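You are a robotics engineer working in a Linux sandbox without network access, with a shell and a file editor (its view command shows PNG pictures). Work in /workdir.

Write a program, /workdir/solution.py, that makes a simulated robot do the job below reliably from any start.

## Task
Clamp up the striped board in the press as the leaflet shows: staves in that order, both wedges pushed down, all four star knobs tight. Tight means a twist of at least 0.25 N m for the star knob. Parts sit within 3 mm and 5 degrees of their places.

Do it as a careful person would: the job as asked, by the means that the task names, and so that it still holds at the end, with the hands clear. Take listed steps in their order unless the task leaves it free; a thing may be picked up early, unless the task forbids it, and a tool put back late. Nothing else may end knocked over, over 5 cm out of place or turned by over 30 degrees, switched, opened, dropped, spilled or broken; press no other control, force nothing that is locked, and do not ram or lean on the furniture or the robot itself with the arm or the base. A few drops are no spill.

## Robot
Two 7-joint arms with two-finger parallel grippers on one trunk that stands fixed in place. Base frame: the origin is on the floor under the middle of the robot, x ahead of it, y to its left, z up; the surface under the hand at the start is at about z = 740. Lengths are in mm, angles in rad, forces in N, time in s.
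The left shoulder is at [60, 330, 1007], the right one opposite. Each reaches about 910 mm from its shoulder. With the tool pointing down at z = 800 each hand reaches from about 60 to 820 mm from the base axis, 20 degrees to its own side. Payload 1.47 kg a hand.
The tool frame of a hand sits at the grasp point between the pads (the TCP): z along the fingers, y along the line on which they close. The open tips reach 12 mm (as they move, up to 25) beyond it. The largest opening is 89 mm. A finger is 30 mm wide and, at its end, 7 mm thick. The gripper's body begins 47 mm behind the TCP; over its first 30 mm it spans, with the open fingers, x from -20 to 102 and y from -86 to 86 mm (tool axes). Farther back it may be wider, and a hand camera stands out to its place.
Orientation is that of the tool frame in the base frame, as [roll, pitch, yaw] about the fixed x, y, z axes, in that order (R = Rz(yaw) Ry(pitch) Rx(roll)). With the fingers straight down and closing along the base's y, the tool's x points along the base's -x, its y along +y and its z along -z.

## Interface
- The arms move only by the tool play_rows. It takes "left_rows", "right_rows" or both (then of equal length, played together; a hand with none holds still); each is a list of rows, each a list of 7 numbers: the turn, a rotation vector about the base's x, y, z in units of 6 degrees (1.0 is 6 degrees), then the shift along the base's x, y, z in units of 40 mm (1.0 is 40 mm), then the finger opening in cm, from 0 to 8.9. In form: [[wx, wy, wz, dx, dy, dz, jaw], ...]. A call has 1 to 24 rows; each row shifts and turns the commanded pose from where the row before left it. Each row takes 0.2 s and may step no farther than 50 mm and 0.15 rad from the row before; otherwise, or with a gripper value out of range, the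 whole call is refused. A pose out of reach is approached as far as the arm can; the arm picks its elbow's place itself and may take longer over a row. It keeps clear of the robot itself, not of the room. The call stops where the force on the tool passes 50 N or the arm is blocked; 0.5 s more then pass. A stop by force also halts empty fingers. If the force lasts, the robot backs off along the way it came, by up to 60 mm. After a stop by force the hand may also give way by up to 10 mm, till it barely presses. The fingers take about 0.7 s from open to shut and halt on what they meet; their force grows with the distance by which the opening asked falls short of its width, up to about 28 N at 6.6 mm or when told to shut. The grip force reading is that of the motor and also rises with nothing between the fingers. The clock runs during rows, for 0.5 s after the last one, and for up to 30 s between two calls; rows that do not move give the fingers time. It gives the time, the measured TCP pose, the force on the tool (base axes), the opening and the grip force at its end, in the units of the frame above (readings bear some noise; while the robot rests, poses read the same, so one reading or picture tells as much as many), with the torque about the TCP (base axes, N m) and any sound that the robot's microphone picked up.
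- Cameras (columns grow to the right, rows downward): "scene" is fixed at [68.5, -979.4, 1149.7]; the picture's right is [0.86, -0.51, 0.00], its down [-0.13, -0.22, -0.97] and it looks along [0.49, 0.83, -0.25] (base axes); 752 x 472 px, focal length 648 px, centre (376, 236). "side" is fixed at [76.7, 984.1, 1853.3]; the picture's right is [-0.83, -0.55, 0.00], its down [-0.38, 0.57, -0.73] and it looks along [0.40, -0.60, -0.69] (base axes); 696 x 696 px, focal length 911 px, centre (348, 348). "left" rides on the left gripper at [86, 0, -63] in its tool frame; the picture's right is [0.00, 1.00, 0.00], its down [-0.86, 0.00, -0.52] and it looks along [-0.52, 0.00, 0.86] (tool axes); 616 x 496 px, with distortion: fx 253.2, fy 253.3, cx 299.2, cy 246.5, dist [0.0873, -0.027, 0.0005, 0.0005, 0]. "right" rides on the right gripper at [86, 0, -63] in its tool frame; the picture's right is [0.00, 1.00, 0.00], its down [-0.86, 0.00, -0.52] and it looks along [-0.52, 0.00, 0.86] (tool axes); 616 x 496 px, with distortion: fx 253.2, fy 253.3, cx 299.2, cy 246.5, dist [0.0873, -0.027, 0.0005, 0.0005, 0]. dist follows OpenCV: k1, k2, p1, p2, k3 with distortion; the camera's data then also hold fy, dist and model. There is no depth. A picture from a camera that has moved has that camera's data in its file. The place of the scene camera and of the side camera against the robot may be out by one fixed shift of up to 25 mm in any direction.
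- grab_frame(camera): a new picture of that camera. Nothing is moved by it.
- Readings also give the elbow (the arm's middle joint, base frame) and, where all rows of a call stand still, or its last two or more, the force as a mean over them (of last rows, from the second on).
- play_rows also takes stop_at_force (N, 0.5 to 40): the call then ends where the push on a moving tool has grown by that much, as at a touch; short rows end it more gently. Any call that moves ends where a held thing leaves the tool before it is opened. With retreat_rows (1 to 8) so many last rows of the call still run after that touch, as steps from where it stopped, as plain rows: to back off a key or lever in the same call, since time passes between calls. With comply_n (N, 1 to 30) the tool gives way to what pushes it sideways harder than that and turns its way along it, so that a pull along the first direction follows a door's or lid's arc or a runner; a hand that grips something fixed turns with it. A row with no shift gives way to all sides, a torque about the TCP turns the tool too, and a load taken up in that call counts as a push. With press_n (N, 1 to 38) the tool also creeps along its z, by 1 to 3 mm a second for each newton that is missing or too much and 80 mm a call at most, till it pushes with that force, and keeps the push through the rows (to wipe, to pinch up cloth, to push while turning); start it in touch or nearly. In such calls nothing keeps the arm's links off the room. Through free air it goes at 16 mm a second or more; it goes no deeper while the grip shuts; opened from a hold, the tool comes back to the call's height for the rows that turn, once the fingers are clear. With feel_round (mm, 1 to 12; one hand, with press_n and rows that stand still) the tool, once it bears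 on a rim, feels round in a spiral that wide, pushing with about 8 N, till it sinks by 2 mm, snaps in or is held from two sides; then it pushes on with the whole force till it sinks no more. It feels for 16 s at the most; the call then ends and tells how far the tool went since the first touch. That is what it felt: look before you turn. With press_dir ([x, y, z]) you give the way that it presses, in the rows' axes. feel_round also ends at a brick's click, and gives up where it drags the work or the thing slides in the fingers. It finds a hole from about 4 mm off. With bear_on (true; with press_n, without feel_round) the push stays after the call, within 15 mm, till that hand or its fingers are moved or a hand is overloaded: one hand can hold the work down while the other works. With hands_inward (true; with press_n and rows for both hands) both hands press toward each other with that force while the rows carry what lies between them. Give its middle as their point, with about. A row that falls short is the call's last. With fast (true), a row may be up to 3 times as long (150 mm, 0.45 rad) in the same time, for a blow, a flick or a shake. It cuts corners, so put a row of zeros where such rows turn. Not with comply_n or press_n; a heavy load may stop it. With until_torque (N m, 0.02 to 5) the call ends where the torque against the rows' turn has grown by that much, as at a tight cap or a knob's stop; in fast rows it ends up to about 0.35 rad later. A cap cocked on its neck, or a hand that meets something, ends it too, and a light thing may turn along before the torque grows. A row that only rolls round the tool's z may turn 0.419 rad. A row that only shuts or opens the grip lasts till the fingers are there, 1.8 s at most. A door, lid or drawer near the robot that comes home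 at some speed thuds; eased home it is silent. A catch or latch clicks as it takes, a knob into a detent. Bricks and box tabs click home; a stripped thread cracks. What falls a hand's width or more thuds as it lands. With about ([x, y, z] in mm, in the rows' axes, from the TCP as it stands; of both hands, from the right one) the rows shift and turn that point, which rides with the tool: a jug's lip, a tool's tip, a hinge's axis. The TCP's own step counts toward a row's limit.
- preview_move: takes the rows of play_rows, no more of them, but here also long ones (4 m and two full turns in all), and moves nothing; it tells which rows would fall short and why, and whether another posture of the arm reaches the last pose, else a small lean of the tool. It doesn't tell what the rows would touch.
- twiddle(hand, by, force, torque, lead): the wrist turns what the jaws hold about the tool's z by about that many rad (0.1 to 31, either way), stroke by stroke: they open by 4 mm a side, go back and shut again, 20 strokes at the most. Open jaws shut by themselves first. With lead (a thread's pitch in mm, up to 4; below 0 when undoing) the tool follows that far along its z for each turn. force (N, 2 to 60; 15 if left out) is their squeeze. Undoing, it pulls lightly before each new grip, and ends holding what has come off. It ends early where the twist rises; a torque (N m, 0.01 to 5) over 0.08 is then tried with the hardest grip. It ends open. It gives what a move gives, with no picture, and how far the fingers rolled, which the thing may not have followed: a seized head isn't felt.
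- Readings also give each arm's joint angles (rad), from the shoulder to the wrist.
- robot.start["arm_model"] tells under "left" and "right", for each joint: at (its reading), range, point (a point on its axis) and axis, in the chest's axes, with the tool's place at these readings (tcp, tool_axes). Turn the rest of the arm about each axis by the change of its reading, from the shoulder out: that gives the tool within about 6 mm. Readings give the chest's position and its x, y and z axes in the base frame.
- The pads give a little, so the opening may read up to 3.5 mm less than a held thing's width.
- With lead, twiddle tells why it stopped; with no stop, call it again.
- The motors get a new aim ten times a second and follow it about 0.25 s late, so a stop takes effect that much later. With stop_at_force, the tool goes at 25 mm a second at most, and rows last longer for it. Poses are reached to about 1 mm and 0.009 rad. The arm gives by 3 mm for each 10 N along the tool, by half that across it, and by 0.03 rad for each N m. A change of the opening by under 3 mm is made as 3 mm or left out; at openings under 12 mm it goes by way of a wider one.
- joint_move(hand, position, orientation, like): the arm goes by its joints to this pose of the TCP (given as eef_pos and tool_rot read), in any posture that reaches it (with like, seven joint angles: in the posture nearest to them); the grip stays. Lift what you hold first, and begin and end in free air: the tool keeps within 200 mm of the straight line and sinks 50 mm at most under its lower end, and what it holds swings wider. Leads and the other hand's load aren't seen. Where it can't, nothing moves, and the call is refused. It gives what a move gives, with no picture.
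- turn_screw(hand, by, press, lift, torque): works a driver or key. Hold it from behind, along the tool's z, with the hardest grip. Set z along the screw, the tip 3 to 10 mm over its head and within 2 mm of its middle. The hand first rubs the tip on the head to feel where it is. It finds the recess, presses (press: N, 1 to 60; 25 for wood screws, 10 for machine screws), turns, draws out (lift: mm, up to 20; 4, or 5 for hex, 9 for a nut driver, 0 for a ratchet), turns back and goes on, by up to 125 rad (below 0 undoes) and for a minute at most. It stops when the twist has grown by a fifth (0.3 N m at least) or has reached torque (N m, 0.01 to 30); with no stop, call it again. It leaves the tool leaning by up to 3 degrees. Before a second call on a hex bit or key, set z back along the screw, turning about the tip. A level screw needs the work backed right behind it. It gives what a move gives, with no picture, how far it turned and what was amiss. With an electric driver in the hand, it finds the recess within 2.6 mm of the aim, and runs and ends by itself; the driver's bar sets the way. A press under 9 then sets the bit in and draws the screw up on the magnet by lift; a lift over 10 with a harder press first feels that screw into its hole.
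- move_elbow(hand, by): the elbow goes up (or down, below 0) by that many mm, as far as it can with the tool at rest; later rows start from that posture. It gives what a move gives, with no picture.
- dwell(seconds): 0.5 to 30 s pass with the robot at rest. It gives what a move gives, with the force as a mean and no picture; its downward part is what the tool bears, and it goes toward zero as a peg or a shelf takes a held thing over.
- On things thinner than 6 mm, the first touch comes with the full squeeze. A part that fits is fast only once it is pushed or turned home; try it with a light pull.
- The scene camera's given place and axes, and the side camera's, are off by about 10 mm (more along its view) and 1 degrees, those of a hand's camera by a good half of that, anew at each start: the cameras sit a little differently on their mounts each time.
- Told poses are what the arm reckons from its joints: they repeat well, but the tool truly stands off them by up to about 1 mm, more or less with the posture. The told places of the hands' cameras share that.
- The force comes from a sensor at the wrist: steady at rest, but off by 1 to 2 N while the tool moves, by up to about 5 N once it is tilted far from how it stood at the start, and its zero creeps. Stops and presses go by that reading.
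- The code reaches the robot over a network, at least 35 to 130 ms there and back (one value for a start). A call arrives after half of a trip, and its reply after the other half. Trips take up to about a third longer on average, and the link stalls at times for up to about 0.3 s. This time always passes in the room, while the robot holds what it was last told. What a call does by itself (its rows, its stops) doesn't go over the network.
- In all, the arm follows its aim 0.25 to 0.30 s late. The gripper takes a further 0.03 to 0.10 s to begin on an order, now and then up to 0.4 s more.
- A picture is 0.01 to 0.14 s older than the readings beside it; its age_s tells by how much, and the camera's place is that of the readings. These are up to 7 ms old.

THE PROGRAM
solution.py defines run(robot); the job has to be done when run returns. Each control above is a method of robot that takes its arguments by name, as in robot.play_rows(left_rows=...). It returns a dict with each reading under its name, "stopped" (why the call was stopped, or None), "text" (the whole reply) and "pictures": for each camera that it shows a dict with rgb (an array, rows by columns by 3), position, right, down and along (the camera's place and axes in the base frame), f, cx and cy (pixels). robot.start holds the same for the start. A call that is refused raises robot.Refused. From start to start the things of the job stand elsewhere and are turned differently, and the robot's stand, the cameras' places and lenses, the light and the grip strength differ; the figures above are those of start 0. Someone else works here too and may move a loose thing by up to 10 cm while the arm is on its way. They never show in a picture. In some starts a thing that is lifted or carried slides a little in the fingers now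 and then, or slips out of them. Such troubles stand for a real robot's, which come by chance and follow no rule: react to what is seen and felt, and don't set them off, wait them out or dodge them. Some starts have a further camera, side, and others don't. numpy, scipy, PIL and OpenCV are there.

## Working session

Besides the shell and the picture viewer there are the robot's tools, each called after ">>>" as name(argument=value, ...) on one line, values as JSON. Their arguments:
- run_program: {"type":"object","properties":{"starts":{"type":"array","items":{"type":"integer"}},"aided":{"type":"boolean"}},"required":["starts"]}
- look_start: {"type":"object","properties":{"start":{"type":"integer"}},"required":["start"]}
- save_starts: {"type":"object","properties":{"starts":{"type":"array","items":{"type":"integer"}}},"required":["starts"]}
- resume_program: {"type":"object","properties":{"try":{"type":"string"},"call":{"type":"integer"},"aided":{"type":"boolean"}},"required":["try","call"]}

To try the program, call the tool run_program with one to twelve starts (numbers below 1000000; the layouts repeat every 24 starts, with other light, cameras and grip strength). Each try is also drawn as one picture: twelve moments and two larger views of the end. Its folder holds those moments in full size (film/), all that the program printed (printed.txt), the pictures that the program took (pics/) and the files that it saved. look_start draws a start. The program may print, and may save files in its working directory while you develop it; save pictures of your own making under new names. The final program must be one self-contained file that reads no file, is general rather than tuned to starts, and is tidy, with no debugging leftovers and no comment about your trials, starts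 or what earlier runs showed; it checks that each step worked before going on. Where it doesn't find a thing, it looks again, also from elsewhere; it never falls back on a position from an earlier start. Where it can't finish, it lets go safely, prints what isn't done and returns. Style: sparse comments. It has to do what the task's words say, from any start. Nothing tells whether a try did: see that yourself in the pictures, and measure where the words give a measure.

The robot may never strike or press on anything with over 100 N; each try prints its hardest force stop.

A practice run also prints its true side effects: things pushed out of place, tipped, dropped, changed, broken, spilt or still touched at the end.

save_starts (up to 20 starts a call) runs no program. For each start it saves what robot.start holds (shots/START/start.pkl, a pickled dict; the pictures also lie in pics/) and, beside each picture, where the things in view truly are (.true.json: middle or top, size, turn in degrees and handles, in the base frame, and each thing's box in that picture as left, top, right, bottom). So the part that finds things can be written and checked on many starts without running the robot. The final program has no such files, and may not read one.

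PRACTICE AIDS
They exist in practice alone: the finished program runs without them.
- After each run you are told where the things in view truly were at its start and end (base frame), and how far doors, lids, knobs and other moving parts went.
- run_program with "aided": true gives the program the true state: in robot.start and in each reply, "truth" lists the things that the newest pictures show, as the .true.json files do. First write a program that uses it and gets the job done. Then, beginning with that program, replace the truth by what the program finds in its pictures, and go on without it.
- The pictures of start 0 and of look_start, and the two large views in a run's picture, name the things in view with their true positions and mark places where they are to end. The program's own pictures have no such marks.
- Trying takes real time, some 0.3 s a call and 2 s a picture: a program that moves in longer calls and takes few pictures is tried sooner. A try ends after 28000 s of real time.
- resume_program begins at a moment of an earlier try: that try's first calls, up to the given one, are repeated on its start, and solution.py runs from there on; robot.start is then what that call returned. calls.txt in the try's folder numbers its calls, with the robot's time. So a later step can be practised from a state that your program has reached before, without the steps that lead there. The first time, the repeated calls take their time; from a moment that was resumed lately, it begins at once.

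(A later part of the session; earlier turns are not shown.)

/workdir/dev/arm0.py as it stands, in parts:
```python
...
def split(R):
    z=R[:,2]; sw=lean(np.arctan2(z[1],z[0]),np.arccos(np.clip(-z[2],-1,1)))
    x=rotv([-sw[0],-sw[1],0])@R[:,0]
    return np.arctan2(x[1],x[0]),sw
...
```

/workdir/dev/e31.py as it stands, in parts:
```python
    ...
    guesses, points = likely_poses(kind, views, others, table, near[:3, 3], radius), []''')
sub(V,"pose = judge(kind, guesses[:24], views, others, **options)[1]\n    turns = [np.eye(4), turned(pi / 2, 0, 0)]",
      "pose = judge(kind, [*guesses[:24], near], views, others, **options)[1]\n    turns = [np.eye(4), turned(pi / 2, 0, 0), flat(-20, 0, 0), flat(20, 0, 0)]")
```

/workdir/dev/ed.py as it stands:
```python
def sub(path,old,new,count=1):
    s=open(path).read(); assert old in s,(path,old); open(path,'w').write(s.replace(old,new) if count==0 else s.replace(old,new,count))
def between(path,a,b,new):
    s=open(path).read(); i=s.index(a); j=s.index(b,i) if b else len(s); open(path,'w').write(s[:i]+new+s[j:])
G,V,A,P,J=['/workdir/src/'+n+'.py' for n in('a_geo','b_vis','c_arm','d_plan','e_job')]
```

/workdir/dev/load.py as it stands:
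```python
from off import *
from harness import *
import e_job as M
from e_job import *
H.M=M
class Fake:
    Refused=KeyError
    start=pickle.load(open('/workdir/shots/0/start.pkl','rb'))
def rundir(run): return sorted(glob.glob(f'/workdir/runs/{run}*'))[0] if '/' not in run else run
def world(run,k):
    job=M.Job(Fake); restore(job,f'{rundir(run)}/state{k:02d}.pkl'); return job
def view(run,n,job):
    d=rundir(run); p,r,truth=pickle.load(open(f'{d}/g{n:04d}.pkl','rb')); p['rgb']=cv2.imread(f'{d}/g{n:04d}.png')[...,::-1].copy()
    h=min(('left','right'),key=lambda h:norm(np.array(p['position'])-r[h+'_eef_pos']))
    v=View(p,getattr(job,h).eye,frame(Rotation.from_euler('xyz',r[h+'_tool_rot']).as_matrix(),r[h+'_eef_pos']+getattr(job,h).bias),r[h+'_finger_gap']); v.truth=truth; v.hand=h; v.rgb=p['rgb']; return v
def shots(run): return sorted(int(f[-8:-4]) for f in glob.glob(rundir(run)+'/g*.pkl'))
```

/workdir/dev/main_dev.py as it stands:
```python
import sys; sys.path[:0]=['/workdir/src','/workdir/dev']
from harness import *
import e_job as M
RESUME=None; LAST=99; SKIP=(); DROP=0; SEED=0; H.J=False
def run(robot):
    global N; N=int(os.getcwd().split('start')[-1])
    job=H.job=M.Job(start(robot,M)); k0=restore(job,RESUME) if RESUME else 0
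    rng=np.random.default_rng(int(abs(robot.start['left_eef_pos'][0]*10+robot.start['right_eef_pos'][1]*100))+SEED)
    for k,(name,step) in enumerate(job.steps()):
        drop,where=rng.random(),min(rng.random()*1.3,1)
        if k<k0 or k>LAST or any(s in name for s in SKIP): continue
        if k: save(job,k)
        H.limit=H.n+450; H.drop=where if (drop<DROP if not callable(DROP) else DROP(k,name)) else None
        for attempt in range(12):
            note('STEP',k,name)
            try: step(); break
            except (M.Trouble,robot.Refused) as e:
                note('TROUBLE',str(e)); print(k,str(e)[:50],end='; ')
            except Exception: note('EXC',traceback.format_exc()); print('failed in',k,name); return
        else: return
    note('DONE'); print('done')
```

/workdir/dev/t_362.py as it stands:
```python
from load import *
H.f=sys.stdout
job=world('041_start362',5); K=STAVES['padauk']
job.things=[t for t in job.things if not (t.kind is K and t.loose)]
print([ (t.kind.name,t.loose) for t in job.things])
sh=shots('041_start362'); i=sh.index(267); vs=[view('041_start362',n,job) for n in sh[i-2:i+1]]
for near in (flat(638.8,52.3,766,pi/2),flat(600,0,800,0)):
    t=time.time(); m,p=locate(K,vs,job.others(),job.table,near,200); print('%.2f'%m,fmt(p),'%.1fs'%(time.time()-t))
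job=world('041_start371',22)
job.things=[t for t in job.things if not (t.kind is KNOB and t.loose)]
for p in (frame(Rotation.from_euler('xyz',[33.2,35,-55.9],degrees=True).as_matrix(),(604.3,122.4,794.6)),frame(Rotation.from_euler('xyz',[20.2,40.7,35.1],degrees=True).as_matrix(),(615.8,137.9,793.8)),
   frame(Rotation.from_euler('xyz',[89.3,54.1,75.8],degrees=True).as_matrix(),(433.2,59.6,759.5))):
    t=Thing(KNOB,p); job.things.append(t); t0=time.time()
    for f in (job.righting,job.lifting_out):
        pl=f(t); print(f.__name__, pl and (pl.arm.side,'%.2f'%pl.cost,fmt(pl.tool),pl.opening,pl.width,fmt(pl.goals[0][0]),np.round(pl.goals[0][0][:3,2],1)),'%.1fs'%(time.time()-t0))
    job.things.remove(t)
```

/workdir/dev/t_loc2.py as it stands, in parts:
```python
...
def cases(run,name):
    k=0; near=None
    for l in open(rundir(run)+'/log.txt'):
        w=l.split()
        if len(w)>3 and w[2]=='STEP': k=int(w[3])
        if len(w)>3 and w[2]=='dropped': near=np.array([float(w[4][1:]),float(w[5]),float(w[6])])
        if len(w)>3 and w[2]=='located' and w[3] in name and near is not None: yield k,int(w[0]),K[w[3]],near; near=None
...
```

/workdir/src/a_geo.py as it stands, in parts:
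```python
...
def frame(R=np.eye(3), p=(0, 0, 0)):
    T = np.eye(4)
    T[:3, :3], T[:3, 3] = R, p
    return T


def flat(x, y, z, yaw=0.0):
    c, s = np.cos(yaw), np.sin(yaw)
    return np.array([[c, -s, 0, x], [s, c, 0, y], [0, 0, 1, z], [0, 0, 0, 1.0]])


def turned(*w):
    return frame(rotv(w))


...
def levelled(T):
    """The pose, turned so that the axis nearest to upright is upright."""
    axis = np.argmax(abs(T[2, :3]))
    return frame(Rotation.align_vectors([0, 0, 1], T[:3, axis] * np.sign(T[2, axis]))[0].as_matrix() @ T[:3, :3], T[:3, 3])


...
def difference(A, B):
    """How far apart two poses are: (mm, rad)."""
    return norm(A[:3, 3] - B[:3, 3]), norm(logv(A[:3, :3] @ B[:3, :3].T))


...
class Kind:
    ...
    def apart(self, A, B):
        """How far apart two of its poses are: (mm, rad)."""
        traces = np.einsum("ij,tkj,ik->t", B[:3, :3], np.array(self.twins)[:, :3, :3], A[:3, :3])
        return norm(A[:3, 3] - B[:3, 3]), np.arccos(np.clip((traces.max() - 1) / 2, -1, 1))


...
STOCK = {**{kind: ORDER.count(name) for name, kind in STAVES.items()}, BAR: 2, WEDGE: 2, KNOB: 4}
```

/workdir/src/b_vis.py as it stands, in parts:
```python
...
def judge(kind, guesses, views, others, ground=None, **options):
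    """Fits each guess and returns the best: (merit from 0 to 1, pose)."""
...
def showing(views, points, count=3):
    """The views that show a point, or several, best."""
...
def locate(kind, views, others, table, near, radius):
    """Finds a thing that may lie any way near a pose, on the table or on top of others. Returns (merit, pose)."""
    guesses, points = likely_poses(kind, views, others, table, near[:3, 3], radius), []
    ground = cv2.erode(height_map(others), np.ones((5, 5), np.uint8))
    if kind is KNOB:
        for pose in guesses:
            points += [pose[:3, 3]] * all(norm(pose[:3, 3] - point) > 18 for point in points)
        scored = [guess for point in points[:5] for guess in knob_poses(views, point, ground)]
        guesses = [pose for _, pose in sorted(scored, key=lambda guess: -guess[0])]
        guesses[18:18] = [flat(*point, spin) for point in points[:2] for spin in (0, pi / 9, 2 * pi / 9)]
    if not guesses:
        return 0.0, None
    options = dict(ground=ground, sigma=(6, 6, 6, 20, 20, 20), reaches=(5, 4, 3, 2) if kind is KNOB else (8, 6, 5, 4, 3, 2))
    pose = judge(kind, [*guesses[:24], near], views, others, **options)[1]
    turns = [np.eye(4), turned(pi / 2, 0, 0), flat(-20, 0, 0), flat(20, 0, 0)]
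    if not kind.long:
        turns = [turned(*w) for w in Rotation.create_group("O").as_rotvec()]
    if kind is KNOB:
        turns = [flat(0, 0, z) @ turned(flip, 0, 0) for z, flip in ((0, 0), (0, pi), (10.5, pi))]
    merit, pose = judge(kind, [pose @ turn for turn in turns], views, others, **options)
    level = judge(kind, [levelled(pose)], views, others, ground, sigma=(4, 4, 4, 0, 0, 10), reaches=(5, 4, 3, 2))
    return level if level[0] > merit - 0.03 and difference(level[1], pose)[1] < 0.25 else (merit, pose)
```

View /workdir/tmp/a.png

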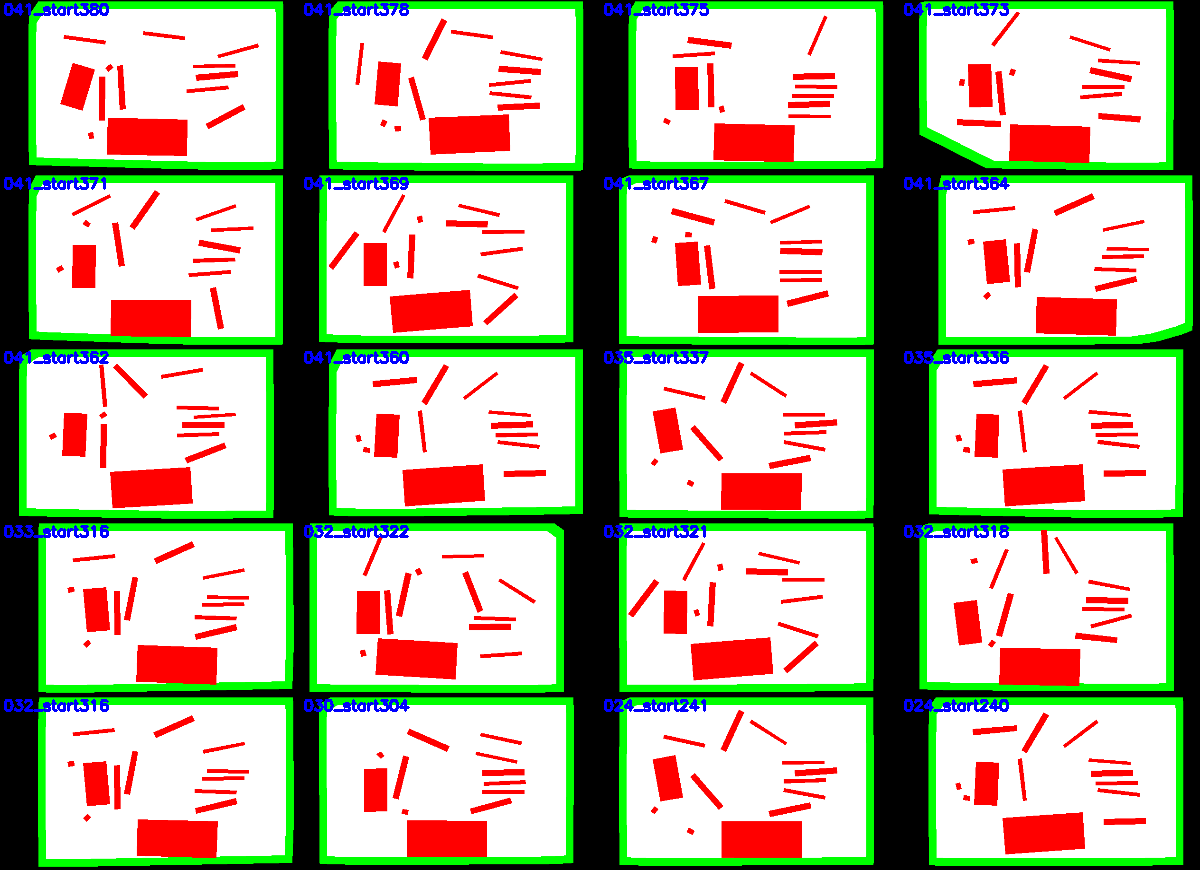

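```bash
cd /workdir/dev; cat > e32.py <<'E'
from ed import *
sub(V,"pose = judge(kind, [*guesses[:24], near], views, others, **options)[1]\n    turns = [np.eye(4), turned(pi / 2, 0, 0), flat(-20, 0, 0), flat(20, 0, 0)]",
      "pose = judge(kind, guesses[:24], views, others, **options)[1]\n    turns = [np.eye(4), turned(pi / 2, 0, 0)]")
sub(V,"""    level = judge(kind, [levelled(pose)], views, others, ground, sigma=(4, 4, 4, 0, 0, 10), reaches=(5, 4, 3, 2))
    return level if level[0] > merit - 0.03 and difference(level[1], pose)[1] < 0.25 else (merit, pose)
""","""    guesses = [levelled(T) @ flat(d, 0, 0) for T in (pose, near) for d in (0, -20, 20)] if kind.long else [levelled(pose)]
    level = judge(kind, guesses, views, others, ground, sigma=(4, 4, 4, 0, 0, 10), reaches=(5, 4, 3, 2))
    margin = -0.03 if kind.apart(level[1], pose)[1] < 0.25 else 0.05 if kind.long else 1
    return level if level[0] > merit + margin else (merit, pose)
""")
E
python e32.py; cat > t_loc3.py <<'E'
from load import *
K={k.name:k for k in STOCK}
def cases(run,name):
    k=0; near=None
    for l in open(rundir(run)+'/log.txt'):
        w=l.replace('<',' ').replace('>',' ').split()
        if len(w)>3 and w[2]=='STEP': k=int(w[3])
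        if len(w)>3 and w[2]=='dropped':
            p=list(map(float,w[4:7]))
            near=frame(Rotation.from_euler('xyz',list(map(float,w[8:11])),degrees=True).as_matrix(),p) if w[7]=='|' else flat(*p,rad(float(w[7][1:])))
        if len(w)>3 and w[2]=='located' and w[3] in name and near is not None: yield k,int(w[0]),K[w[3]],near,' '.join(w[4:8]); near=None
seen=set(); part=int(sys.argv[1])
runs=[os.path.basename(os.path.dirname(d)) for d in sorted(glob.glob('/workdir/runs/0[1-4]*/log.txt'))][::-1][part::2]
for run in runs:
  for k,n0,kind,near,old in cases(run,('walnut','ash','padauk','bar')):
    try: job=world(run,k); V=[view(run,n,job) for n in [n for n in shots(run) if n<=n0][-3:]]
    except Exception as e: continue
    truth={tuple(t['centre']):t for v in V for t in v.truth if kind.name in t['name']}
    others=[t for t in job.things if t.kind is not kind or not t.loose or not showing(V,t.at) or any(norm(t.at-c)<4 for c in truth)]
    free=[c for c in truth if not any(t.kind is kind and norm((t.at-c)[:2])<5 for t in others)]
    if not free: continue
    c=min(free,key=lambda c:norm(near[:3,3]-c))
    if (run,c) in seen: continue
    seen.add((run,c)); m,p=locate(kind,V,others,job.table,near,200)
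    if p is None: print(run,n0,'none',c,flush=True); continue
    e=norm(p[:3,3]-c); tl=np.degrees(np.arccos(abs(p[2,2]).clip(0,1))); tt=truth[c].get('tilt'); tt=min(tt,180-tt)
    print('BAD' if e>4 or abs(tl-tt)>6 else 'ok',run,n0,kind.name,'%.2f e%.1f r%.0f'%(m,e,tl),'true',tt,c,'old',old,flush=True)
E
(timeout 560 python t_loc3.py 0 > ../tmp/a.txt 2>&1 & timeout 560 python t_loc3.py 1 > ../tmp/b.txt 2>&1; wait); cat ../tmp/a.txt ../tmp/b.txt | wc -l; cat ../tmp/a.txt ../tmp/b.txt | grep -v '^ok'; grep 362 ../tmp/a.txt ../tmp/b.txt; python t_362.py | sed -n 2,3p
```

```text
87
030_start304 229 none (618.0, -485.0, 751.0)
BAD 024_start232 240 walnut 0.49 e551.1 r17 true 0 (618.0, -485.0, 751.0) old 0.49 589.1 74.3 785.9
BAD 023_start183 848 bar 0.88 e182.1 r0 true 0 (401.0, 88.0, 751.0) old 0.76 402.8 89.5 747.5
BAD 017_start60 265 ash 0.87 e7.0 r58 true 57 (584.0, 8.0, 778.0) old 0.57 811.1 -7.2 787.1
BAD 019_start136 265 walnut 0.40 e264.1 r23 true 0 (550.0, 991.0, 749.0) old 0.36 537.5 729.6 757.8
../tmp/a.txt:ok 041_start362 122 padauk 0.92 e1.0 r90 true 90 (465.0, 236.0, 748.0) old 0.92 464.5 235.9 747.1
../tmp/a.txt:ok 041_start362 267 padauk 0.94 e0.4 r0 true 0 (640.0, 51.0, 769.0) old 0.83 640.3 72.3 768.8
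../tmp/a.txt:ok 024_start240 111 ash 0.88 e0.6 r0 true 0 (364.0, 452.0, 751.0) old 0.78 362.0 451.5 755.4
../tmp/a.txt:ok 019_start133 362 bar 0.98 e0.7 r0 true 0 (655.0, -118.0, 751.0) old 0.98 654.9 -118.3 751.5
0.93 <640.3 51.6 768.4 | 0.0 0.0 90.0> 2.7s
0.94 <640.3 51.2 769.0 | 0.0 0.0 -90.0> 2.6s
```

```bash
cd /workdir; cp -r src tmp/src_bak9; sed -e "s/^RESUME=None; LAST=99; SKIP=(); DROP=0;/RESUME=None; LAST=99; SKIP=('run it','tighten','again'); DROP=lambda k,name: ('put on' in name and (k+N)%4<2) or k==N%3+5 or k==(N*5)%12+1;/" -e 's/range(12)/range(16)/' -e 's/H.n+450/H.n+650/' -e 's/min(rng.random()\*1.3,1)/min(0.2+rng.random()*1.3,1)/' dev/main_dev.py > solution.py; sed -n 4,14p solution.py | cut -c1-200
```

```text
RESUME=None; LAST=99; SKIP=('run it','tighten','again'); DROP=lambda k,name: ('put on' in name and (k+N)%4<2) or k==N%3+5 or k==(N*5)%12+1; SEED=0; H.J=False
def run(robot):
    global N; N=int(os.getcwd().split('start')[-1])
    job=H.job=M.Job(start(robot,M)); k0=restore(job,RESUME) if RESUME else 0
    rng=np.random.default_rng(int(abs(robot.start['left_eef_pos'][0]*10+robot.start['right_eef_pos'][1]*100))+SEED)
    for k,(name,step) in enumerate(job.steps()):
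        drop,where=rng.random(),min(0.2+rng.random()*1.3,1)
        if k<k0 or k>LAST or any(s in name for s in SKIP): continue
        if k: save(job,k)
        H.limit=H.n+650; H.drop=where if (drop<DROP if not callable(DROP) else DROP(k,name)) else None
        for attempt in range(16):
```

>>> run_program(starts=[361,363,365,366,368,370,372,374,378,379], aided=true)

```text
start 361: the program ran to its end; ended at 900 s after 572 calls; force stops 0; side effects: none; picture: runs/042_start361/film.png
truly, at the start (base frame, mm): walnut stave middle [717.0, 355.0, 751.0], turned -100.0 degrees; ash stave middle [800.0, 278.0, 751.0], turned -78.0 degrees; padauk stave middle [551.0, 350.0, 751.0], turned -90.0 degrees; walnut stave middle [648.0, 358.0, 751.0], turned -89.0 degrees; padauk stave middle [393.0, 165.0, 751.0], turned 57.0 degrees; ash stave middle [600.0, 416.0, 751.0], turned -86.0 degrees; walnut stave middle [439.0, -277.0, 751.0], turned 77.0 degrees; yellow wedge middle [802.0, -434.0, 765.0], turned -130.0 degrees; blue clamping bar middle [703.0, -159.0, 751.0], turned 131.0 degrees; yellow wedge middle [914.0, -245.0, 765.0], turned 151.0 degrees; blue clamping bar middle [383.0, -24.0, 751.0], turned 66.0 degrees; star knob middle [641.0, -327.0, 771.0], turned -80.0 degrees; star knob middle [653.0, -396.0, 771.0], turned -80.0 degrees; star knob middle [710.0, -315.0, 771.0], turned -80.0 degrees; star knob middle [722.0, -384.0, 771.0], turned -80.0 degrees; knob holder middle [635.0, -364.0, 755.0], turned -80.0 degrees
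truly, at the end (base frame, mm): walnut stave middle [721.0, 50.0, 769.0], turned 90.0 degrees; ash stave middle [617.0, 50.0, 769.0], turned 90.0 degrees; padauk stave middle [674.0, 50.0, 769.0], turned -90.0 degrees; walnut stave middle [657.0, 49.0, 769.0], turned -90.0 degrees; padauk stave middle [640.0, 49.0, 769.0], turned -90.0 degrees; ash stave middle [697.0, 48.0, 769.0], turned -90.0 degrees; walnut stave middle [593.0, 51.0, 769.0], turned 90.0 degrees; yellow wedge middle [568.0, 9.0, 783.0], turned -90.0 degrees; blue clamping bar middle [647.0, -45.0, 791.0], turned 90.0 degrees; yellow wedge middle [568.0, 93.0, 783.0], turned -90.0 degrees; blue clamping bar middle [648.0, 145.0, 791.0], turned 90.0 degrees; star knob middle [549.0, 145.0, 820.0], turned 79.0 degrees; star knob middle [745.0, 145.0, 820.0], turned 69.0 degrees; star knob middle [745.0, -45.0, 820.0], turned -78.0 degrees; star knob middle [549.0, -45.0, 820.0], turned 39.0 degrees; cell cover middle [440.0, -860.0, 751.0], turned -90.0 degrees
6 the ash slipped out; 15 the knob slipped out; 20 the knob slipped out; done

start 363: the program ran to its end; ended at 1117 s after 708 calls; force stops 0; side effects: none; picture: runs/042_start363/film.png
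truly, at the start (base frame, mm): walnut stave middle [725.0, 481.0, 751.0], turned -103.0 degrees; ash stave middle [886.0, 529.0, 751.0], turned 80.0 degrees; padauk stave middle [382.0, 416.0, 751.0], turned -44.0 degrees; walnut stave middle [644.0, 415.0, 751.0], turned 102.0 degrees; padauk stave middle [493.0, 486.0, 751.0], turned -89.0 degrees; ash stave middle [562.0, 511.0, 751.0], turned 99.0 degrees; walnut stave middle [376.0, -11.0, 751.0], turned -89.0 degrees; yellow wedge middle [862.0, -166.0, 765.0], turned 38.0 degrees; blue clamping bar middle [671.0, -35.0, 751.0], turned -94.0 degrees; yellow wedge middle [868.0, -259.0, 765.0], turned 7.0 degrees; blue clamping bar middle [645.0, -89.0, 751.0], turned -90.0 degrees; star knob middle [690.0, -190.0, 771.0], turned -90.0 degrees; star knob middle [690.0, -260.0, 771.0], turned -90.0 degrees; star knob middle [760.0, -190.0, 771.0], turned -90.0 degrees; star knob middle [760.0, -260.0, 771.0], turned -90.0 degrees; cell cover middle [440.0, -760.0, 751.0], turned -90.0 degrees
truly, at the end (base frame, mm): walnut stave middle [721.0, 149.0, 769.0], turned -90.0 degrees; ash stave middle [617.0, 149.0, 769.0], turned -90.0 degrees; padauk stave middle [640.0, 149.0, 769.0], turned 90.0 degrees; walnut stave middle [657.0, 151.0, 769.0], turned 90.0 degrees; padauk stave middle [674.0, 150.0, 769.0], turned -90.0 degrees; ash stave middle [697.0, 150.0, 769.0], turned 90.0 degrees; walnut stave middle [593.0, 150.0, 769.0], turned 90.0 degrees; yellow wedge middle [568.0, 191.0, 783.0], turned -90.0 degrees; blue clamping bar middle [647.0, 245.0, 791.0], turned -90.0 degrees; yellow wedge middle [568.0, 108.0, 783.0], turned -90.0 degrees; blue clamping bar middle [647.0, 55.0, 791.0], turned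 -90.0 degrees; star knob middle [549.0, 55.0, 820.0], turned 150.0 degrees; star knob middle [745.0, 245.0, 820.0], turned 70.0 degrees; star knob middle [745.0, 55.0, 820.0], turned 1.0 degrees; star knob middle [549.0, 245.0, 820.0], turned -140.0 degrees; cell cover middle [440.0, -760.0, 751.0], turned -90.0 degrees
4 the walnut slipped out; 5 the padauk slipped out; 13 the knob slipped out; 22 the knob slipped out; done

start 365: the program ran to its end; ended at 1217 s after 745 calls; force stops 0; side effects: none; picture: runs/042_start365/film.png
truly, at the start (base frame, mm): walnut stave middle [707.0, 458.0, 751.0], turned -83.0 degrees; ash stave middle [793.0, 372.0, 751.0], turned 98.0 degrees; padauk stave middle [373.0, 317.0, 751.0], turned 11.0 degrees; walnut stave middle [628.0, 442.0, 751.0], turned -85.0 degrees; padauk stave middle [423.0, 523.0, 751.0], turned 157.0 degrees; ash stave middle [573.0, 438.0, 751.0], turned -93.0 degrees; walnut stave middle [352.0, -155.0, 751.0], turned 167.0 degrees; yellow wedge middle [552.0, -122.0, 765.0], turned -93.0 degrees; blue clamping bar middle [425.0, 117.0, 751.0], turned -13.0 degrees; yellow wedge middle [481.0, -42.0, 765.0], turned -148.0 degrees; blue clamping bar middle [684.0, -346.0, 751.0], turned -99.0 degrees; star knob middle [754.0, -179.0, 771.0], turned -99.0 degrees; star knob middle [743.0, -248.0, 771.0], turned -99.0 degrees; star knob middle [823.0, -190.0, 771.0], turned -99.0 degrees; star knob middle [812.0, -260.0, 771.0], turned -99.0 degrees; cell cover middle [440.0, -760.0, 751.0], turned -90.0 degrees
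truly, at the end (base frame, mm): walnut stave middle [721.0, 150.0, 769.0], turned -90.0 degrees; ash stave middle [617.0, 151.0, 769.0], turned 90.0 degrees; padauk stave middle [640.0, 150.0, 769.0], turned 90.0 degrees; walnut stave middle [657.0, 150.0, 769.0], turned -90.0 degrees; padauk stave middle [674.0, 150.0, 769.0], turned 90.0 degrees; ash stave middle [697.0, 149.0, 769.0], turned 90.0 degrees; walnut stave middle [593.0, 150.0, 769.0], turned 90.0 degrees; yellow wedge middle [568.0, 109.0, 783.0], turned -90.0 degrees; blue clamping bar middle [647.0, 244.0, 791.0], turned 90.0 degrees; yellow wedge middle [568.0, 191.0, 783.0], turned -90.0 degrees; blue clamping bar middle [648.0, 55.0, 791.0], turned -90.0 degrees; star knob middle [745.0, 245.0, 820.0], turned 21.0 degrees; star knob middle [549.0, 55.0, 820.0], turned 30.0 degrees; star knob middle [549.0, 245.0, 820.0], turned 50.0 degrees; star knob middle [745.0, 55.0, 820.0], turned -89.0 degrees; cell cover middle [440.0, -760.0, 751.0], turned -90.0 degrees
2 the ash slipped out; 3 the fingers did not close on the padauk; 7 the walnut slipped out; 15 the knob slipped out; 20 the knob slipped out; 20 the hand was stopped on its way; 20 the knob slipped out; done

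start 366: the program ran to its end; ended at 566 s after 376 calls; force stops 0; side effects: stave is still touched; picture: runs/042_start366/film.png
truly, at the start (base frame, mm): walnut stave middle [720.0, 389.0, 751.0], turned -75.0 degrees; ash stave middle [809.0, 313.0, 751.0], turned -95.0 degrees; padauk stave middle [534.0, 381.0, 751.0], turned -100.0 degrees; walnut stave middle [658.0, 350.0, 751.0], turned -90.0 degrees; padauk stave middle [374.0, 154.0, 751.0], turned -150.0 degrees; ash stave middle [612.0, 367.0, 751.0], turned -91.0 degrees; walnut stave middle [446.0, -200.0, 751.0], turned 158.0 degrees; yellow wedge middle [841.0, -238.0, 765.0], turned 56.0 degrees; blue clamping bar middle [690.0, -168.0, 751.0], turned -105.0 degrees; yellow wedge middle [404.0, -331.0, 765.0], turned 16.0 degrees; blue clamping bar middle [357.0, 44.0, 751.0], turned -87.0 degrees; star knob middle [739.0, -328.0, 771.0], turned -83.0 degrees; star knob middle [747.0, -397.0, 771.0], turned -83.0 degrees; star knob middle [809.0, -319.0, 771.0], turned -83.0 degrees; star knob middle [817.0, -389.0, 771.0], turned -83.0 degrees; cell cover middle [440.0, -860.0, 751.0], turned -90.0 degrees
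truly, at the end (base frame, mm): walnut stave middle [721.0, 49.0, 769.0], turned 90.0 degrees; ash stave middle [617.0, 51.0, 769.0], turned 90.0 degrees; padauk stave middle [674.0, 50.0, 769.0], turned -90.0 degrees; walnut stave middle [657.0, 51.0, 769.0], turned -90.0 degrees; padauk stave middle [640.0, 49.0, 769.0], turned -90.0 degrees; ash stave middle [697.0, 50.0, 769.0], turned -90.0 degrees; walnut stave middle [416.0, -71.0, 921.0], turned 153.0 degrees; yellow wedge middle [841.0, -238.0, 765.0], turned 56.0 degrees; blue clamping bar middle [690.0, -168.0, 751.0], turned -105.0 degrees; yellow wedge middle [404.0, -331.0, 765.0], turned 16.0 degrees; blue clamping bar middle [357.0, 44.0, 751.0], turned -87.0 degrees; star knob middle [739.0, -328.0, 771.0], turned -83.0 degrees; star knob middle [747.0, -397.0, 771.0], turned -83.0 degrees; star knob middle [809.0, -319.0, 771.0], turned -83.0 degrees; star knob middle [817.0, -389.0, 771.0], turned -83.0 degrees; cell cover middle [440.0, -860.0, 751.0], turned -90.0 degrees
5 the padauk slipped out; 7 the walnut slipped out; 7 the hand fell short; 7 the hand fell short; 7 the hand fell short; 7 the hand fell short; 7 the hand fell short; 7 the hand fell short; 7 the hand fell short; 7 the hand fell short; 7 the hand fell short; 7 the hand fell short; 7 the hand fell short; 7 the hand fell short; 7 the hand fell short; 7 the hand fell short; 7 the hand fell short;

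start 368: the program ran to its end; ended at 464 s after 326 calls; force stops 0; side effects: stave is still touched; picture: runs/042_start368/film.png
truly, at the start (base frame, mm): walnut stave middle [490.0, 368.0, 751.0], turned 98.0 degrees; ash stave middle [802.0, 445.0, 751.0], turned 62.0 degrees; padauk stave middle [553.0, 408.0, 751.0], turned -86.0 degrees; walnut stave middle [679.0, 383.0, 751.0], turned -78.0 degrees; padauk stave middle [369.0, 343.0, 751.0], turned -119.0 degrees; ash stave middle [610.0, 406.0, 751.0], turned -93.0 degrees; walnut stave middle [466.0, -234.0, 751.0], turned 21.0 degrees; yellow wedge middle [444.0, 44.0, 765.0], turned 45.0 degrees; blue clamping bar middle [693.0, -93.0, 751.0], turned -84.0 degrees; yellow wedge middle [626.0, -394.0, 765.0], turned -142.0 degrees; blue clamping bar middle [670.0, -154.0, 751.0], turned -90.0 degrees; star knob middle [762.0, -233.0, 771.0], turned -83.0 degrees; star knob middle [770.0, -303.0, 771.0], turned -83.0 degrees; star knob middle [832.0, -225.0, 771.0], turned -83.0 degrees; star knob middle [840.0, -295.0, 771.0], turned -83.0 degrees; cell cover middle [440.0, -810.0, 751.0], turned -90.0 degrees
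truly, at the end (base frame, mm): walnut stave middle [657.0, 99.0, 769.0], turned 90.0 degrees; ash stave middle [617.0, 99.0, 769.0], turned 90.0 degrees; padauk stave middle [674.0, 100.0, 769.0], turned -90.0 degrees; walnut stave middle [721.0, 100.0, 769.0], turned -90.0 degrees; padauk stave middle [640.0, 99.0, 769.0], turned -90.0 degrees; ash stave middle [697.0, 99.0, 769.0], turned -90.0 degrees; walnut stave middle [353.0, 68.0, 889.0], turned 59.0 degrees; yellow wedge middle [444.0, 44.0, 765.0], turned 45.0 degrees; blue clamping bar middle [693.0, -93.0, 751.0], turned -84.0 degrees; yellow wedge middle [626.0, -394.0, 765.0], turned -142.0 degrees; blue clamping bar middle [670.0, -154.0, 751.0], turned -90.0 degrees; star knob middle [762.0, -233.0, 771.0], turned -83.0 degrees; star knob middle [770.0, -303.0, 771.0], turned -83.0 degrees; star knob middle [832.0, -225.0, 771.0], turned -83.0 degrees; star knob middle [840.0, -295.0, 771.0], turned -83.0 degrees
5 the padauk slipped out; 7 the walnut slipped out; 7 it found no way there; nothing moved; 7 it found no way there; nothing moved; 7 it found no way there; nothing moved; 7 it found no way there; nothing moved; 7 it found no way there; nothing moved; 7 it found no way there; nothing moved; 7 it found no way there; nothing moved; 7 it found no way there; nothing moved; 7 it found no way there; nothing moved; 7 it found no way there; nothing moved; 7 it found no way there; nothing moved; 7 it found no way there; nothing moved; 7 it found no way there; nothing moved; 7 it found no way there; nothing moved; 7 it found no way there; nothing moved;

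start 370: the program ran to its end; ended at 1196 s after 742 calls; force stops 0; side effects: none; picture: runs/042_start370/film.png
truly, at the start (base frame, mm): walnut stave middle [710.0, 305.0, 751.0], turned -92.0 degrees; ash stave middle [754.0, 279.0, 751.0], turned -90.0 degrees; padauk stave middle [563.0, 423.0, 751.0], turned -122.0 degrees; walnut stave middle [900.0, 337.0, 751.0], turned 94.0 degrees; padauk stave middle [380.0, 139.0, 751.0], turned 91.0 degrees; ash stave middle [569.0, 189.0, 751.0], turned 21.0 degrees; walnut stave middle [379.0, -337.0, 751.0], turned -23.0 degrees; yellow wedge middle [892.0, -388.0, 765.0], turned -76.0 degrees; blue clamping bar middle [584.0, -174.0, 751.0], turned -102.0 degrees; yellow wedge middle [461.0, -96.0, 765.0], turned -62.0 degrees; blue clamping bar middle [676.0, -253.0, 751.0], turned -86.0 degrees; star knob middle [691.0, -326.0, 771.0], turned -90.0 degrees; star knob middle [690.0, -396.0, 771.0], turned -90.0 degrees; star knob middle [761.0, -327.0, 771.0], turned -90.0 degrees; star knob middle [760.0, -397.0, 771.0], turned -90.0 degrees; cell cover middle [440.0, -910.0, 751.0], turned -90.0 degrees
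truly, at the end (base frame, mm): walnut stave middle [657.0, -1.0, 769.0], turned -90.0 degrees; ash stave middle [617.0, 0.0, 769.0], turned -90.0 degrees; padauk stave middle [674.0, 0.0, 769.0], turned -90.0 degrees; walnut stave middle [593.0, 0.0, 769.0], turned 90.0 degrees; padauk stave middle [640.0, 1.0, 769.0], turned 90.0 degrees; ash stave middle [697.0, -1.0, 769.0], turned 90.0 degrees; walnut stave middle [721.0, 1.0, 769.0], turned -90.0 degrees; yellow wedge middle [568.0, 42.0, 783.0], turned -90.0 degrees; blue clamping bar middle [648.0, 95.0, 791.0], turned -90.0 degrees; yellow wedge middle [568.0, -41.0, 783.0], turned -90.0 degrees; blue clamping bar middle [647.0, -95.0, 791.0], turned -90.0 degrees; star knob middle [745.0, -95.0, 820.0], turned -89.0 degrees; star knob middle [549.0, 95.0, 820.0], turned 108.0 degrees; star knob middle [549.0, -95.0, 820.0], turned 0.0 degrees; star knob middle [745.0, 95.0, 820.0], turned 40.0 degrees; walnut panel middle [550.0, 941.0, 749.0], turned -90.0 degrees
3 the padauk slipped out; 3 the fingers did not close on the padauk; 6 the ash slipped out; 15 the knob slipped out; 22 the knob slipped out; done

start 372: the program ran to its end; ended at 1528 s after 873 calls; force stops 0; side effects: none; picture: runs/042_start372/film.png
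truly, at the start (base frame, mm): walnut stave middle [622.0, 154.0, 751.0], turned 2.0 degrees; ash stave middle [838.0, 355.0, 751.0], turned 17.0 degrees; padauk stave middle [357.0, 313.0, 751.0], turned 174.0 degrees; walnut stave middle [665.0, 324.0, 751.0], turned -86.0 degrees; padauk stave middle [380.0, 117.0, 751.0], turned -103.0 degrees; ash stave middle [608.0, 315.0, 751.0], turned -91.0 degrees; walnut stave middle [411.0, -408.0, 751.0], turned -84.0 degrees; yellow wedge middle [465.0, -126.0, 765.0], turned -45.0 degrees; blue clamping bar middle [637.0, -195.0, 751.0], turned -84.0 degrees; yellow wedge middle [352.0, -104.0, 765.0], turned 47.0 degrees; blue clamping bar middle [698.0, -275.0, 751.0], turned -97.0 degrees; star knob middle [732.0, -373.0, 771.0], turned -76.0 degrees; star knob middle [750.0, -440.0, 771.0], turned -76.0 degrees; star knob middle [800.0, -355.0, 771.0], turned -76.0 degrees; star knob middle [818.0, -423.0, 771.0], turned -76.0 degrees; knob holder middle [729.0, -410.0, 755.0], turned -76.0 degrees
truly, at the end (base frame, mm): walnut stave middle [593.0, 1.0, 769.0], turned -90.0 degrees; ash stave middle [617.0, 1.0, 769.0], turned -90.0 degrees; padauk stave middle [640.0, -1.0, 769.0], turned 90.0 degrees; walnut stave middle [721.0, -1.0, 769.0], turned 90.0 degrees; padauk stave middle [674.0, -1.0, 769.0], turned -90.0 degrees; ash stave middle [697.0, -1.0, 769.0], turned 90.0 degrees; walnut stave middle [657.0, 0.0, 769.0], turned -90.0 degrees; yellow wedge middle [568.0, -41.0, 783.0], turned -90.0 degrees; blue clamping bar middle [647.0, 95.0, 791.0], turned -90.0 degrees; yellow wedge middle [568.0, 42.0, 783.0], turned -90.0 degrees; blue clamping bar middle [648.0, -95.0, 791.0], turned -90.0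 degrees; star knob middle [549.0, -95.0, 820.0], turned -40.0 degrees; star knob middle [745.0, 95.0, 820.0], turned -38.0 degrees; star knob middle [745.0, -95.0, 820.0], turned -30.0 degrees; star knob middle [549.0, 95.0, 820.0], turned 80.0 degrees; cell cover middle [440.0, -910.0, 751.0], turned -90.0 degrees
1 the walnut slipped out; 5 the padauk slipped out; 13 the knob slipped out; 20 the knob slipped out; 22 no knob was found; 22 no knob was found; done

start 374: the program ran to its end; ended at 1293 s after 817 calls; force stops 0; side effects: none; picture: runs/042_start374/film.png
truly, at the start (base frame, mm): walnut stave middle [756.0, 400.0, 751.0], turned -90.0 degrees; ash stave middle [878.0, 486.0, 751.0], turned 42.0 degrees; padauk stave middle [731.0, 263.0, 751.0], turned 1.0 degrees; walnut stave middle [660.0, 532.0, 751.0], turned 83.0 degrees; padauk stave middle [560.0, 403.0, 751.0], turned -109.0 degrees; ash stave middle [447.0, 381.0, 751.0], turned -70.0 degrees; walnut stave middle [428.0, -67.0, 751.0], turned -17.0 degrees; yellow wedge middle [896.0, -258.0, 765.0], turned 115.0 degrees; blue clamping bar middle [497.0, 133.0, 751.0], turned 155.0 degrees; yellow wedge middle [715.0, -106.0, 765.0], turned 15.0 degrees; blue clamping bar middle [732.0, -416.0, 751.0], turned -68.0 degrees; star knob middle [646.0, -217.0, 771.0], turned -75.0 degrees; star knob middle [664.0, -285.0, 771.0], turned -75.0 degrees; star knob middle [713.0, -199.0, 771.0], turned -75.0 degrees; star knob middle [732.0, -266.0, 771.0], turned -75.0 degrees; cell cover middle [490.0, -810.0, 751.0], turned -90.0 degrees
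truly, at the end (base frame, mm): walnut stave middle [707.0, 99.0, 769.0], turned 90.0 degrees; ash stave middle [667.0, 101.0, 769.0], turned -90.0 degrees; padauk stave middle [690.0, 100.0, 769.0], turned 90.0 degrees; walnut stave middle [771.0, 99.0, 769.0], turned 90.0 degrees; padauk stave middle [724.0, 100.0, 769.0], turned -90.0 degrees; ash stave middle [747.0, 99.0, 769.0], turned 90.0 degrees; walnut stave middle [643.0, 100.0, 769.0], turned 90.0 degrees; yellow wedge middle [618.0, 141.0, 783.0], turned -90.0 degrees; blue clamping bar middle [698.0, 195.0, 791.0], turned 90.0 degrees; yellow wedge middle [618.0, 58.0, 783.0], turned -90.0 degrees; blue clamping bar middle [698.0, 6.0, 791.0], turned 90.0 degrees; star knob middle [795.0, 195.0, 820.0], turned -21.0 degrees; star knob middle [795.0, 5.0, 820.0], turned -130.0 degrees; star knob middle [599.0, 195.0, 820.0], turned 171.0 degrees; star knob middle [599.0, 5.0, 820.0], turned -10.0 degrees; cell cover middle [490.0, -810.0, 751.0], turned -90.0 degrees
7 the walnut slipped out; 7 the walnut slipped out; 7 the hand fell short; 7 the hand fell short; 7 the hand fell short; 7 the hand fell short; 7 the hand fell short; 7 the hand fell short; 7 the walnut slipped out; 11 the bar slipped out; 15 the knob slipped out; 22 the knob slipped out; done

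start 378: the program ran to its end; ended at 1134 s after 722 calls; force stops 0; side effects: none; picture: runs/042_start378/film.png
truly, at the start (base frame, mm): walnut stave middle [703.0, 387.0, 751.0], turned -95.0 degrees; ash stave middle [761.0, 430.0, 751.0], turned -87.0 degrees; padauk stave middle [493.0, 444.0, 751.0], turned -100.0 degrees; walnut stave middle [637.0, 384.0, 751.0], turned -84.0 degrees; padauk stave middle [382.0, 184.0, 751.0], turned 82.0 degrees; ash stave middle [569.0, 436.0, 751.0], turned -95.0 degrees; walnut stave middle [537.0, -406.0, 751.0], turned -6.0 degrees; yellow wedge middle [850.0, -281.0, 765.0], turned 65.0 degrees; blue clamping bar middle [407.0, -11.0, 751.0], turned 63.0 degrees; yellow wedge middle [879.0, -206.0, 765.0], turned 3.0 degrees; blue clamping bar middle [720.0, -105.0, 751.0], turned -75.0 degrees; star knob middle [658.0, -224.0, 771.0], turned -95.0 degrees; star knob middle [652.0, -294.0, 771.0], turned -95.0 degrees; star knob middle [728.0, -231.0, 771.0], turned -95.0 degrees; star knob middle [721.0, -300.0, 771.0], turned -95.0 degrees; knob holder middle [643.0, -258.0, 755.0], turned -95.0 degrees
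truly, at the end (base frame, mm): walnut stave middle [721.0, 101.0, 769.0], turned -90.0 degrees; ash stave middle [617.0, 101.0, 769.0], turned -90.0 degrees; padauk stave middle [674.0, 100.0, 769.0], turned -90.0 degrees; walnut stave middle [657.0, 100.0, 769.0], turned -90.0 degrees; padauk stave middle [640.0, 99.0, 769.0], turned 90.0 degrees; ash stave middle [697.0, 99.0, 769.0], turned -90.0 degrees; walnut stave middle [593.0, 100.0, 769.0], turned 90.0 degrees; yellow wedge middle [568.0, 59.0, 783.0], turned -90.0 degrees; blue clamping bar middle [648.0, 195.0, 791.0], turned 90.0 degrees; yellow wedge middle [568.0, 143.0, 783.0], turned -90.0 degrees; blue clamping bar middle [648.0, 5.0, 791.0], turned -90.0 degrees; star knob middle [745.0, 5.0, 820.0], turned -130.0 degrees; star knob middle [549.0, 195.0, 820.0], turned 10.0 degrees; star knob middle [549.0, 5.0, 820.0], turned 61.0 degrees; star knob middle [745.0, 195.0, 820.0], turned 74.0 degrees; cell cover middle [440.0, -810.0, 751.0], turned -90.0 degrees
1 the walnut is not in its place; 5 the padauk slipped out; 7 the walnut slipped out; 7 the walnut cannot be reached; 12 the bar slipped out; 12 the bar slipped out; 15 the knob slipped out; 22 the knob slipped out; done

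start 379: the program ran to its end; ended at 1629 s after 1150 calls; force stops 0; side effects: none; picture: runs/042_start379/film.png
truly, at the start (base frame, mm): walnut stave middle [767.0, 448.0, 751.0], turned -110.0 degrees; ash stave middle [878.0, 474.0, 751.0], turned -95.0 degrees; padauk stave middle [384.0, 437.0, 751.0], turned -79.0 degrees; walnut stave middle [668.0, 495.0, 751.0], turned -93.0 degrees; padauk stave middle [518.0, 509.0, 751.0], turned 81.0 degrees; ash stave middle [601.0, 454.0, 751.0], turned -89.0 degrees; walnut stave middle [481.0, -191.0, 751.0], turned 90.0 degrees; yellow wedge middle [623.0, -375.0, 765.0], turned -89.0 degrees; blue clamping bar middle [625.0, -36.0, 751.0], turned -87.0 degrees; yellow wedge middle [368.0, -114.0, 765.0], turned 74.0 degrees; blue clamping bar middle [685.0, -110.0, 751.0], turned -96.0 degrees; star knob middle [677.0, -194.0, 771.0], turned -88.0 degrees; star knob middle [679.0, -264.0, 771.0], turned -88.0 degrees; star knob middle [747.0, -192.0, 771.0], turned -88.0 degrees; star knob middle [749.0, -262.0, 771.0], turned -88.0 degrees; knob holder middle [666.0, -230.0, 755.0], turned -88.0 degrees
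truly, at the end (base frame, mm): walnut stave middle [657.0, 149.0, 769.0], turned -90.0 degrees; ash stave middle [617.0, 150.0, 769.0], turned -90.0 degrees; padauk stave middle [640.0, 149.0, 769.0], turned -90.0 degrees; walnut stave middle [721.0, 149.0, 769.0], turned 90.0 degrees; padauk stave middle [674.0, 149.0, 769.0], turned -90.0 degrees; ash stave middle [697.0, 150.0, 769.0], turned -90.0 degrees; walnut stave middle [593.0, 149.0, 769.0], turned -90.0 degrees; yellow wedge middle [568.0, 108.0, 783.0], turned -90.0 degrees; blue clamping bar middle [648.0, 55.0, 791.0], turned -90.0 degrees; yellow wedge middle [568.0, 191.0, 783.0], turned -90.0 degrees; blue clamping bar middle [648.0, 244.0, 791.0], turned -90.0 degrees; star knob middle [399.0, 180.0, 751.0], turned 120.0 degrees; star knob middle [398.0, 0.0, 751.0], turned -32.0 degrees; star knob middle [429.0, 90.0, 754.0], turned -79.0 degrees; star knob middle [549.0, 55.0, 820.0], turned -38.0 degrees; knob holder middle [666.0, -230.0, 755.0], turned -88.0 degrees
1 the walnut slipped out; 1 the hand was stopped: stopped in row 1 (left hand); 3 the padauk slipped out; 6 the ash slipped out; 8 the wedge slipped out; 12 the bar slipped out; 13 the knob slipped out; 13 the knob did not go onto its stud; 13 the knob did not go onto its stud; 13 the knob did not go onto its stud; 13 the knob did not go onto its stud; 13 the fingers met something on their way down; 13 the fingers met something on their way down; 13 the fingers met something on their way down; 13 the fingers met something on their way down; 13 the knob did not go onto its stud; 13 the knob did not go onto its stud; 13 the fingers met something on their way down; failed in 13 put on a front knob
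```

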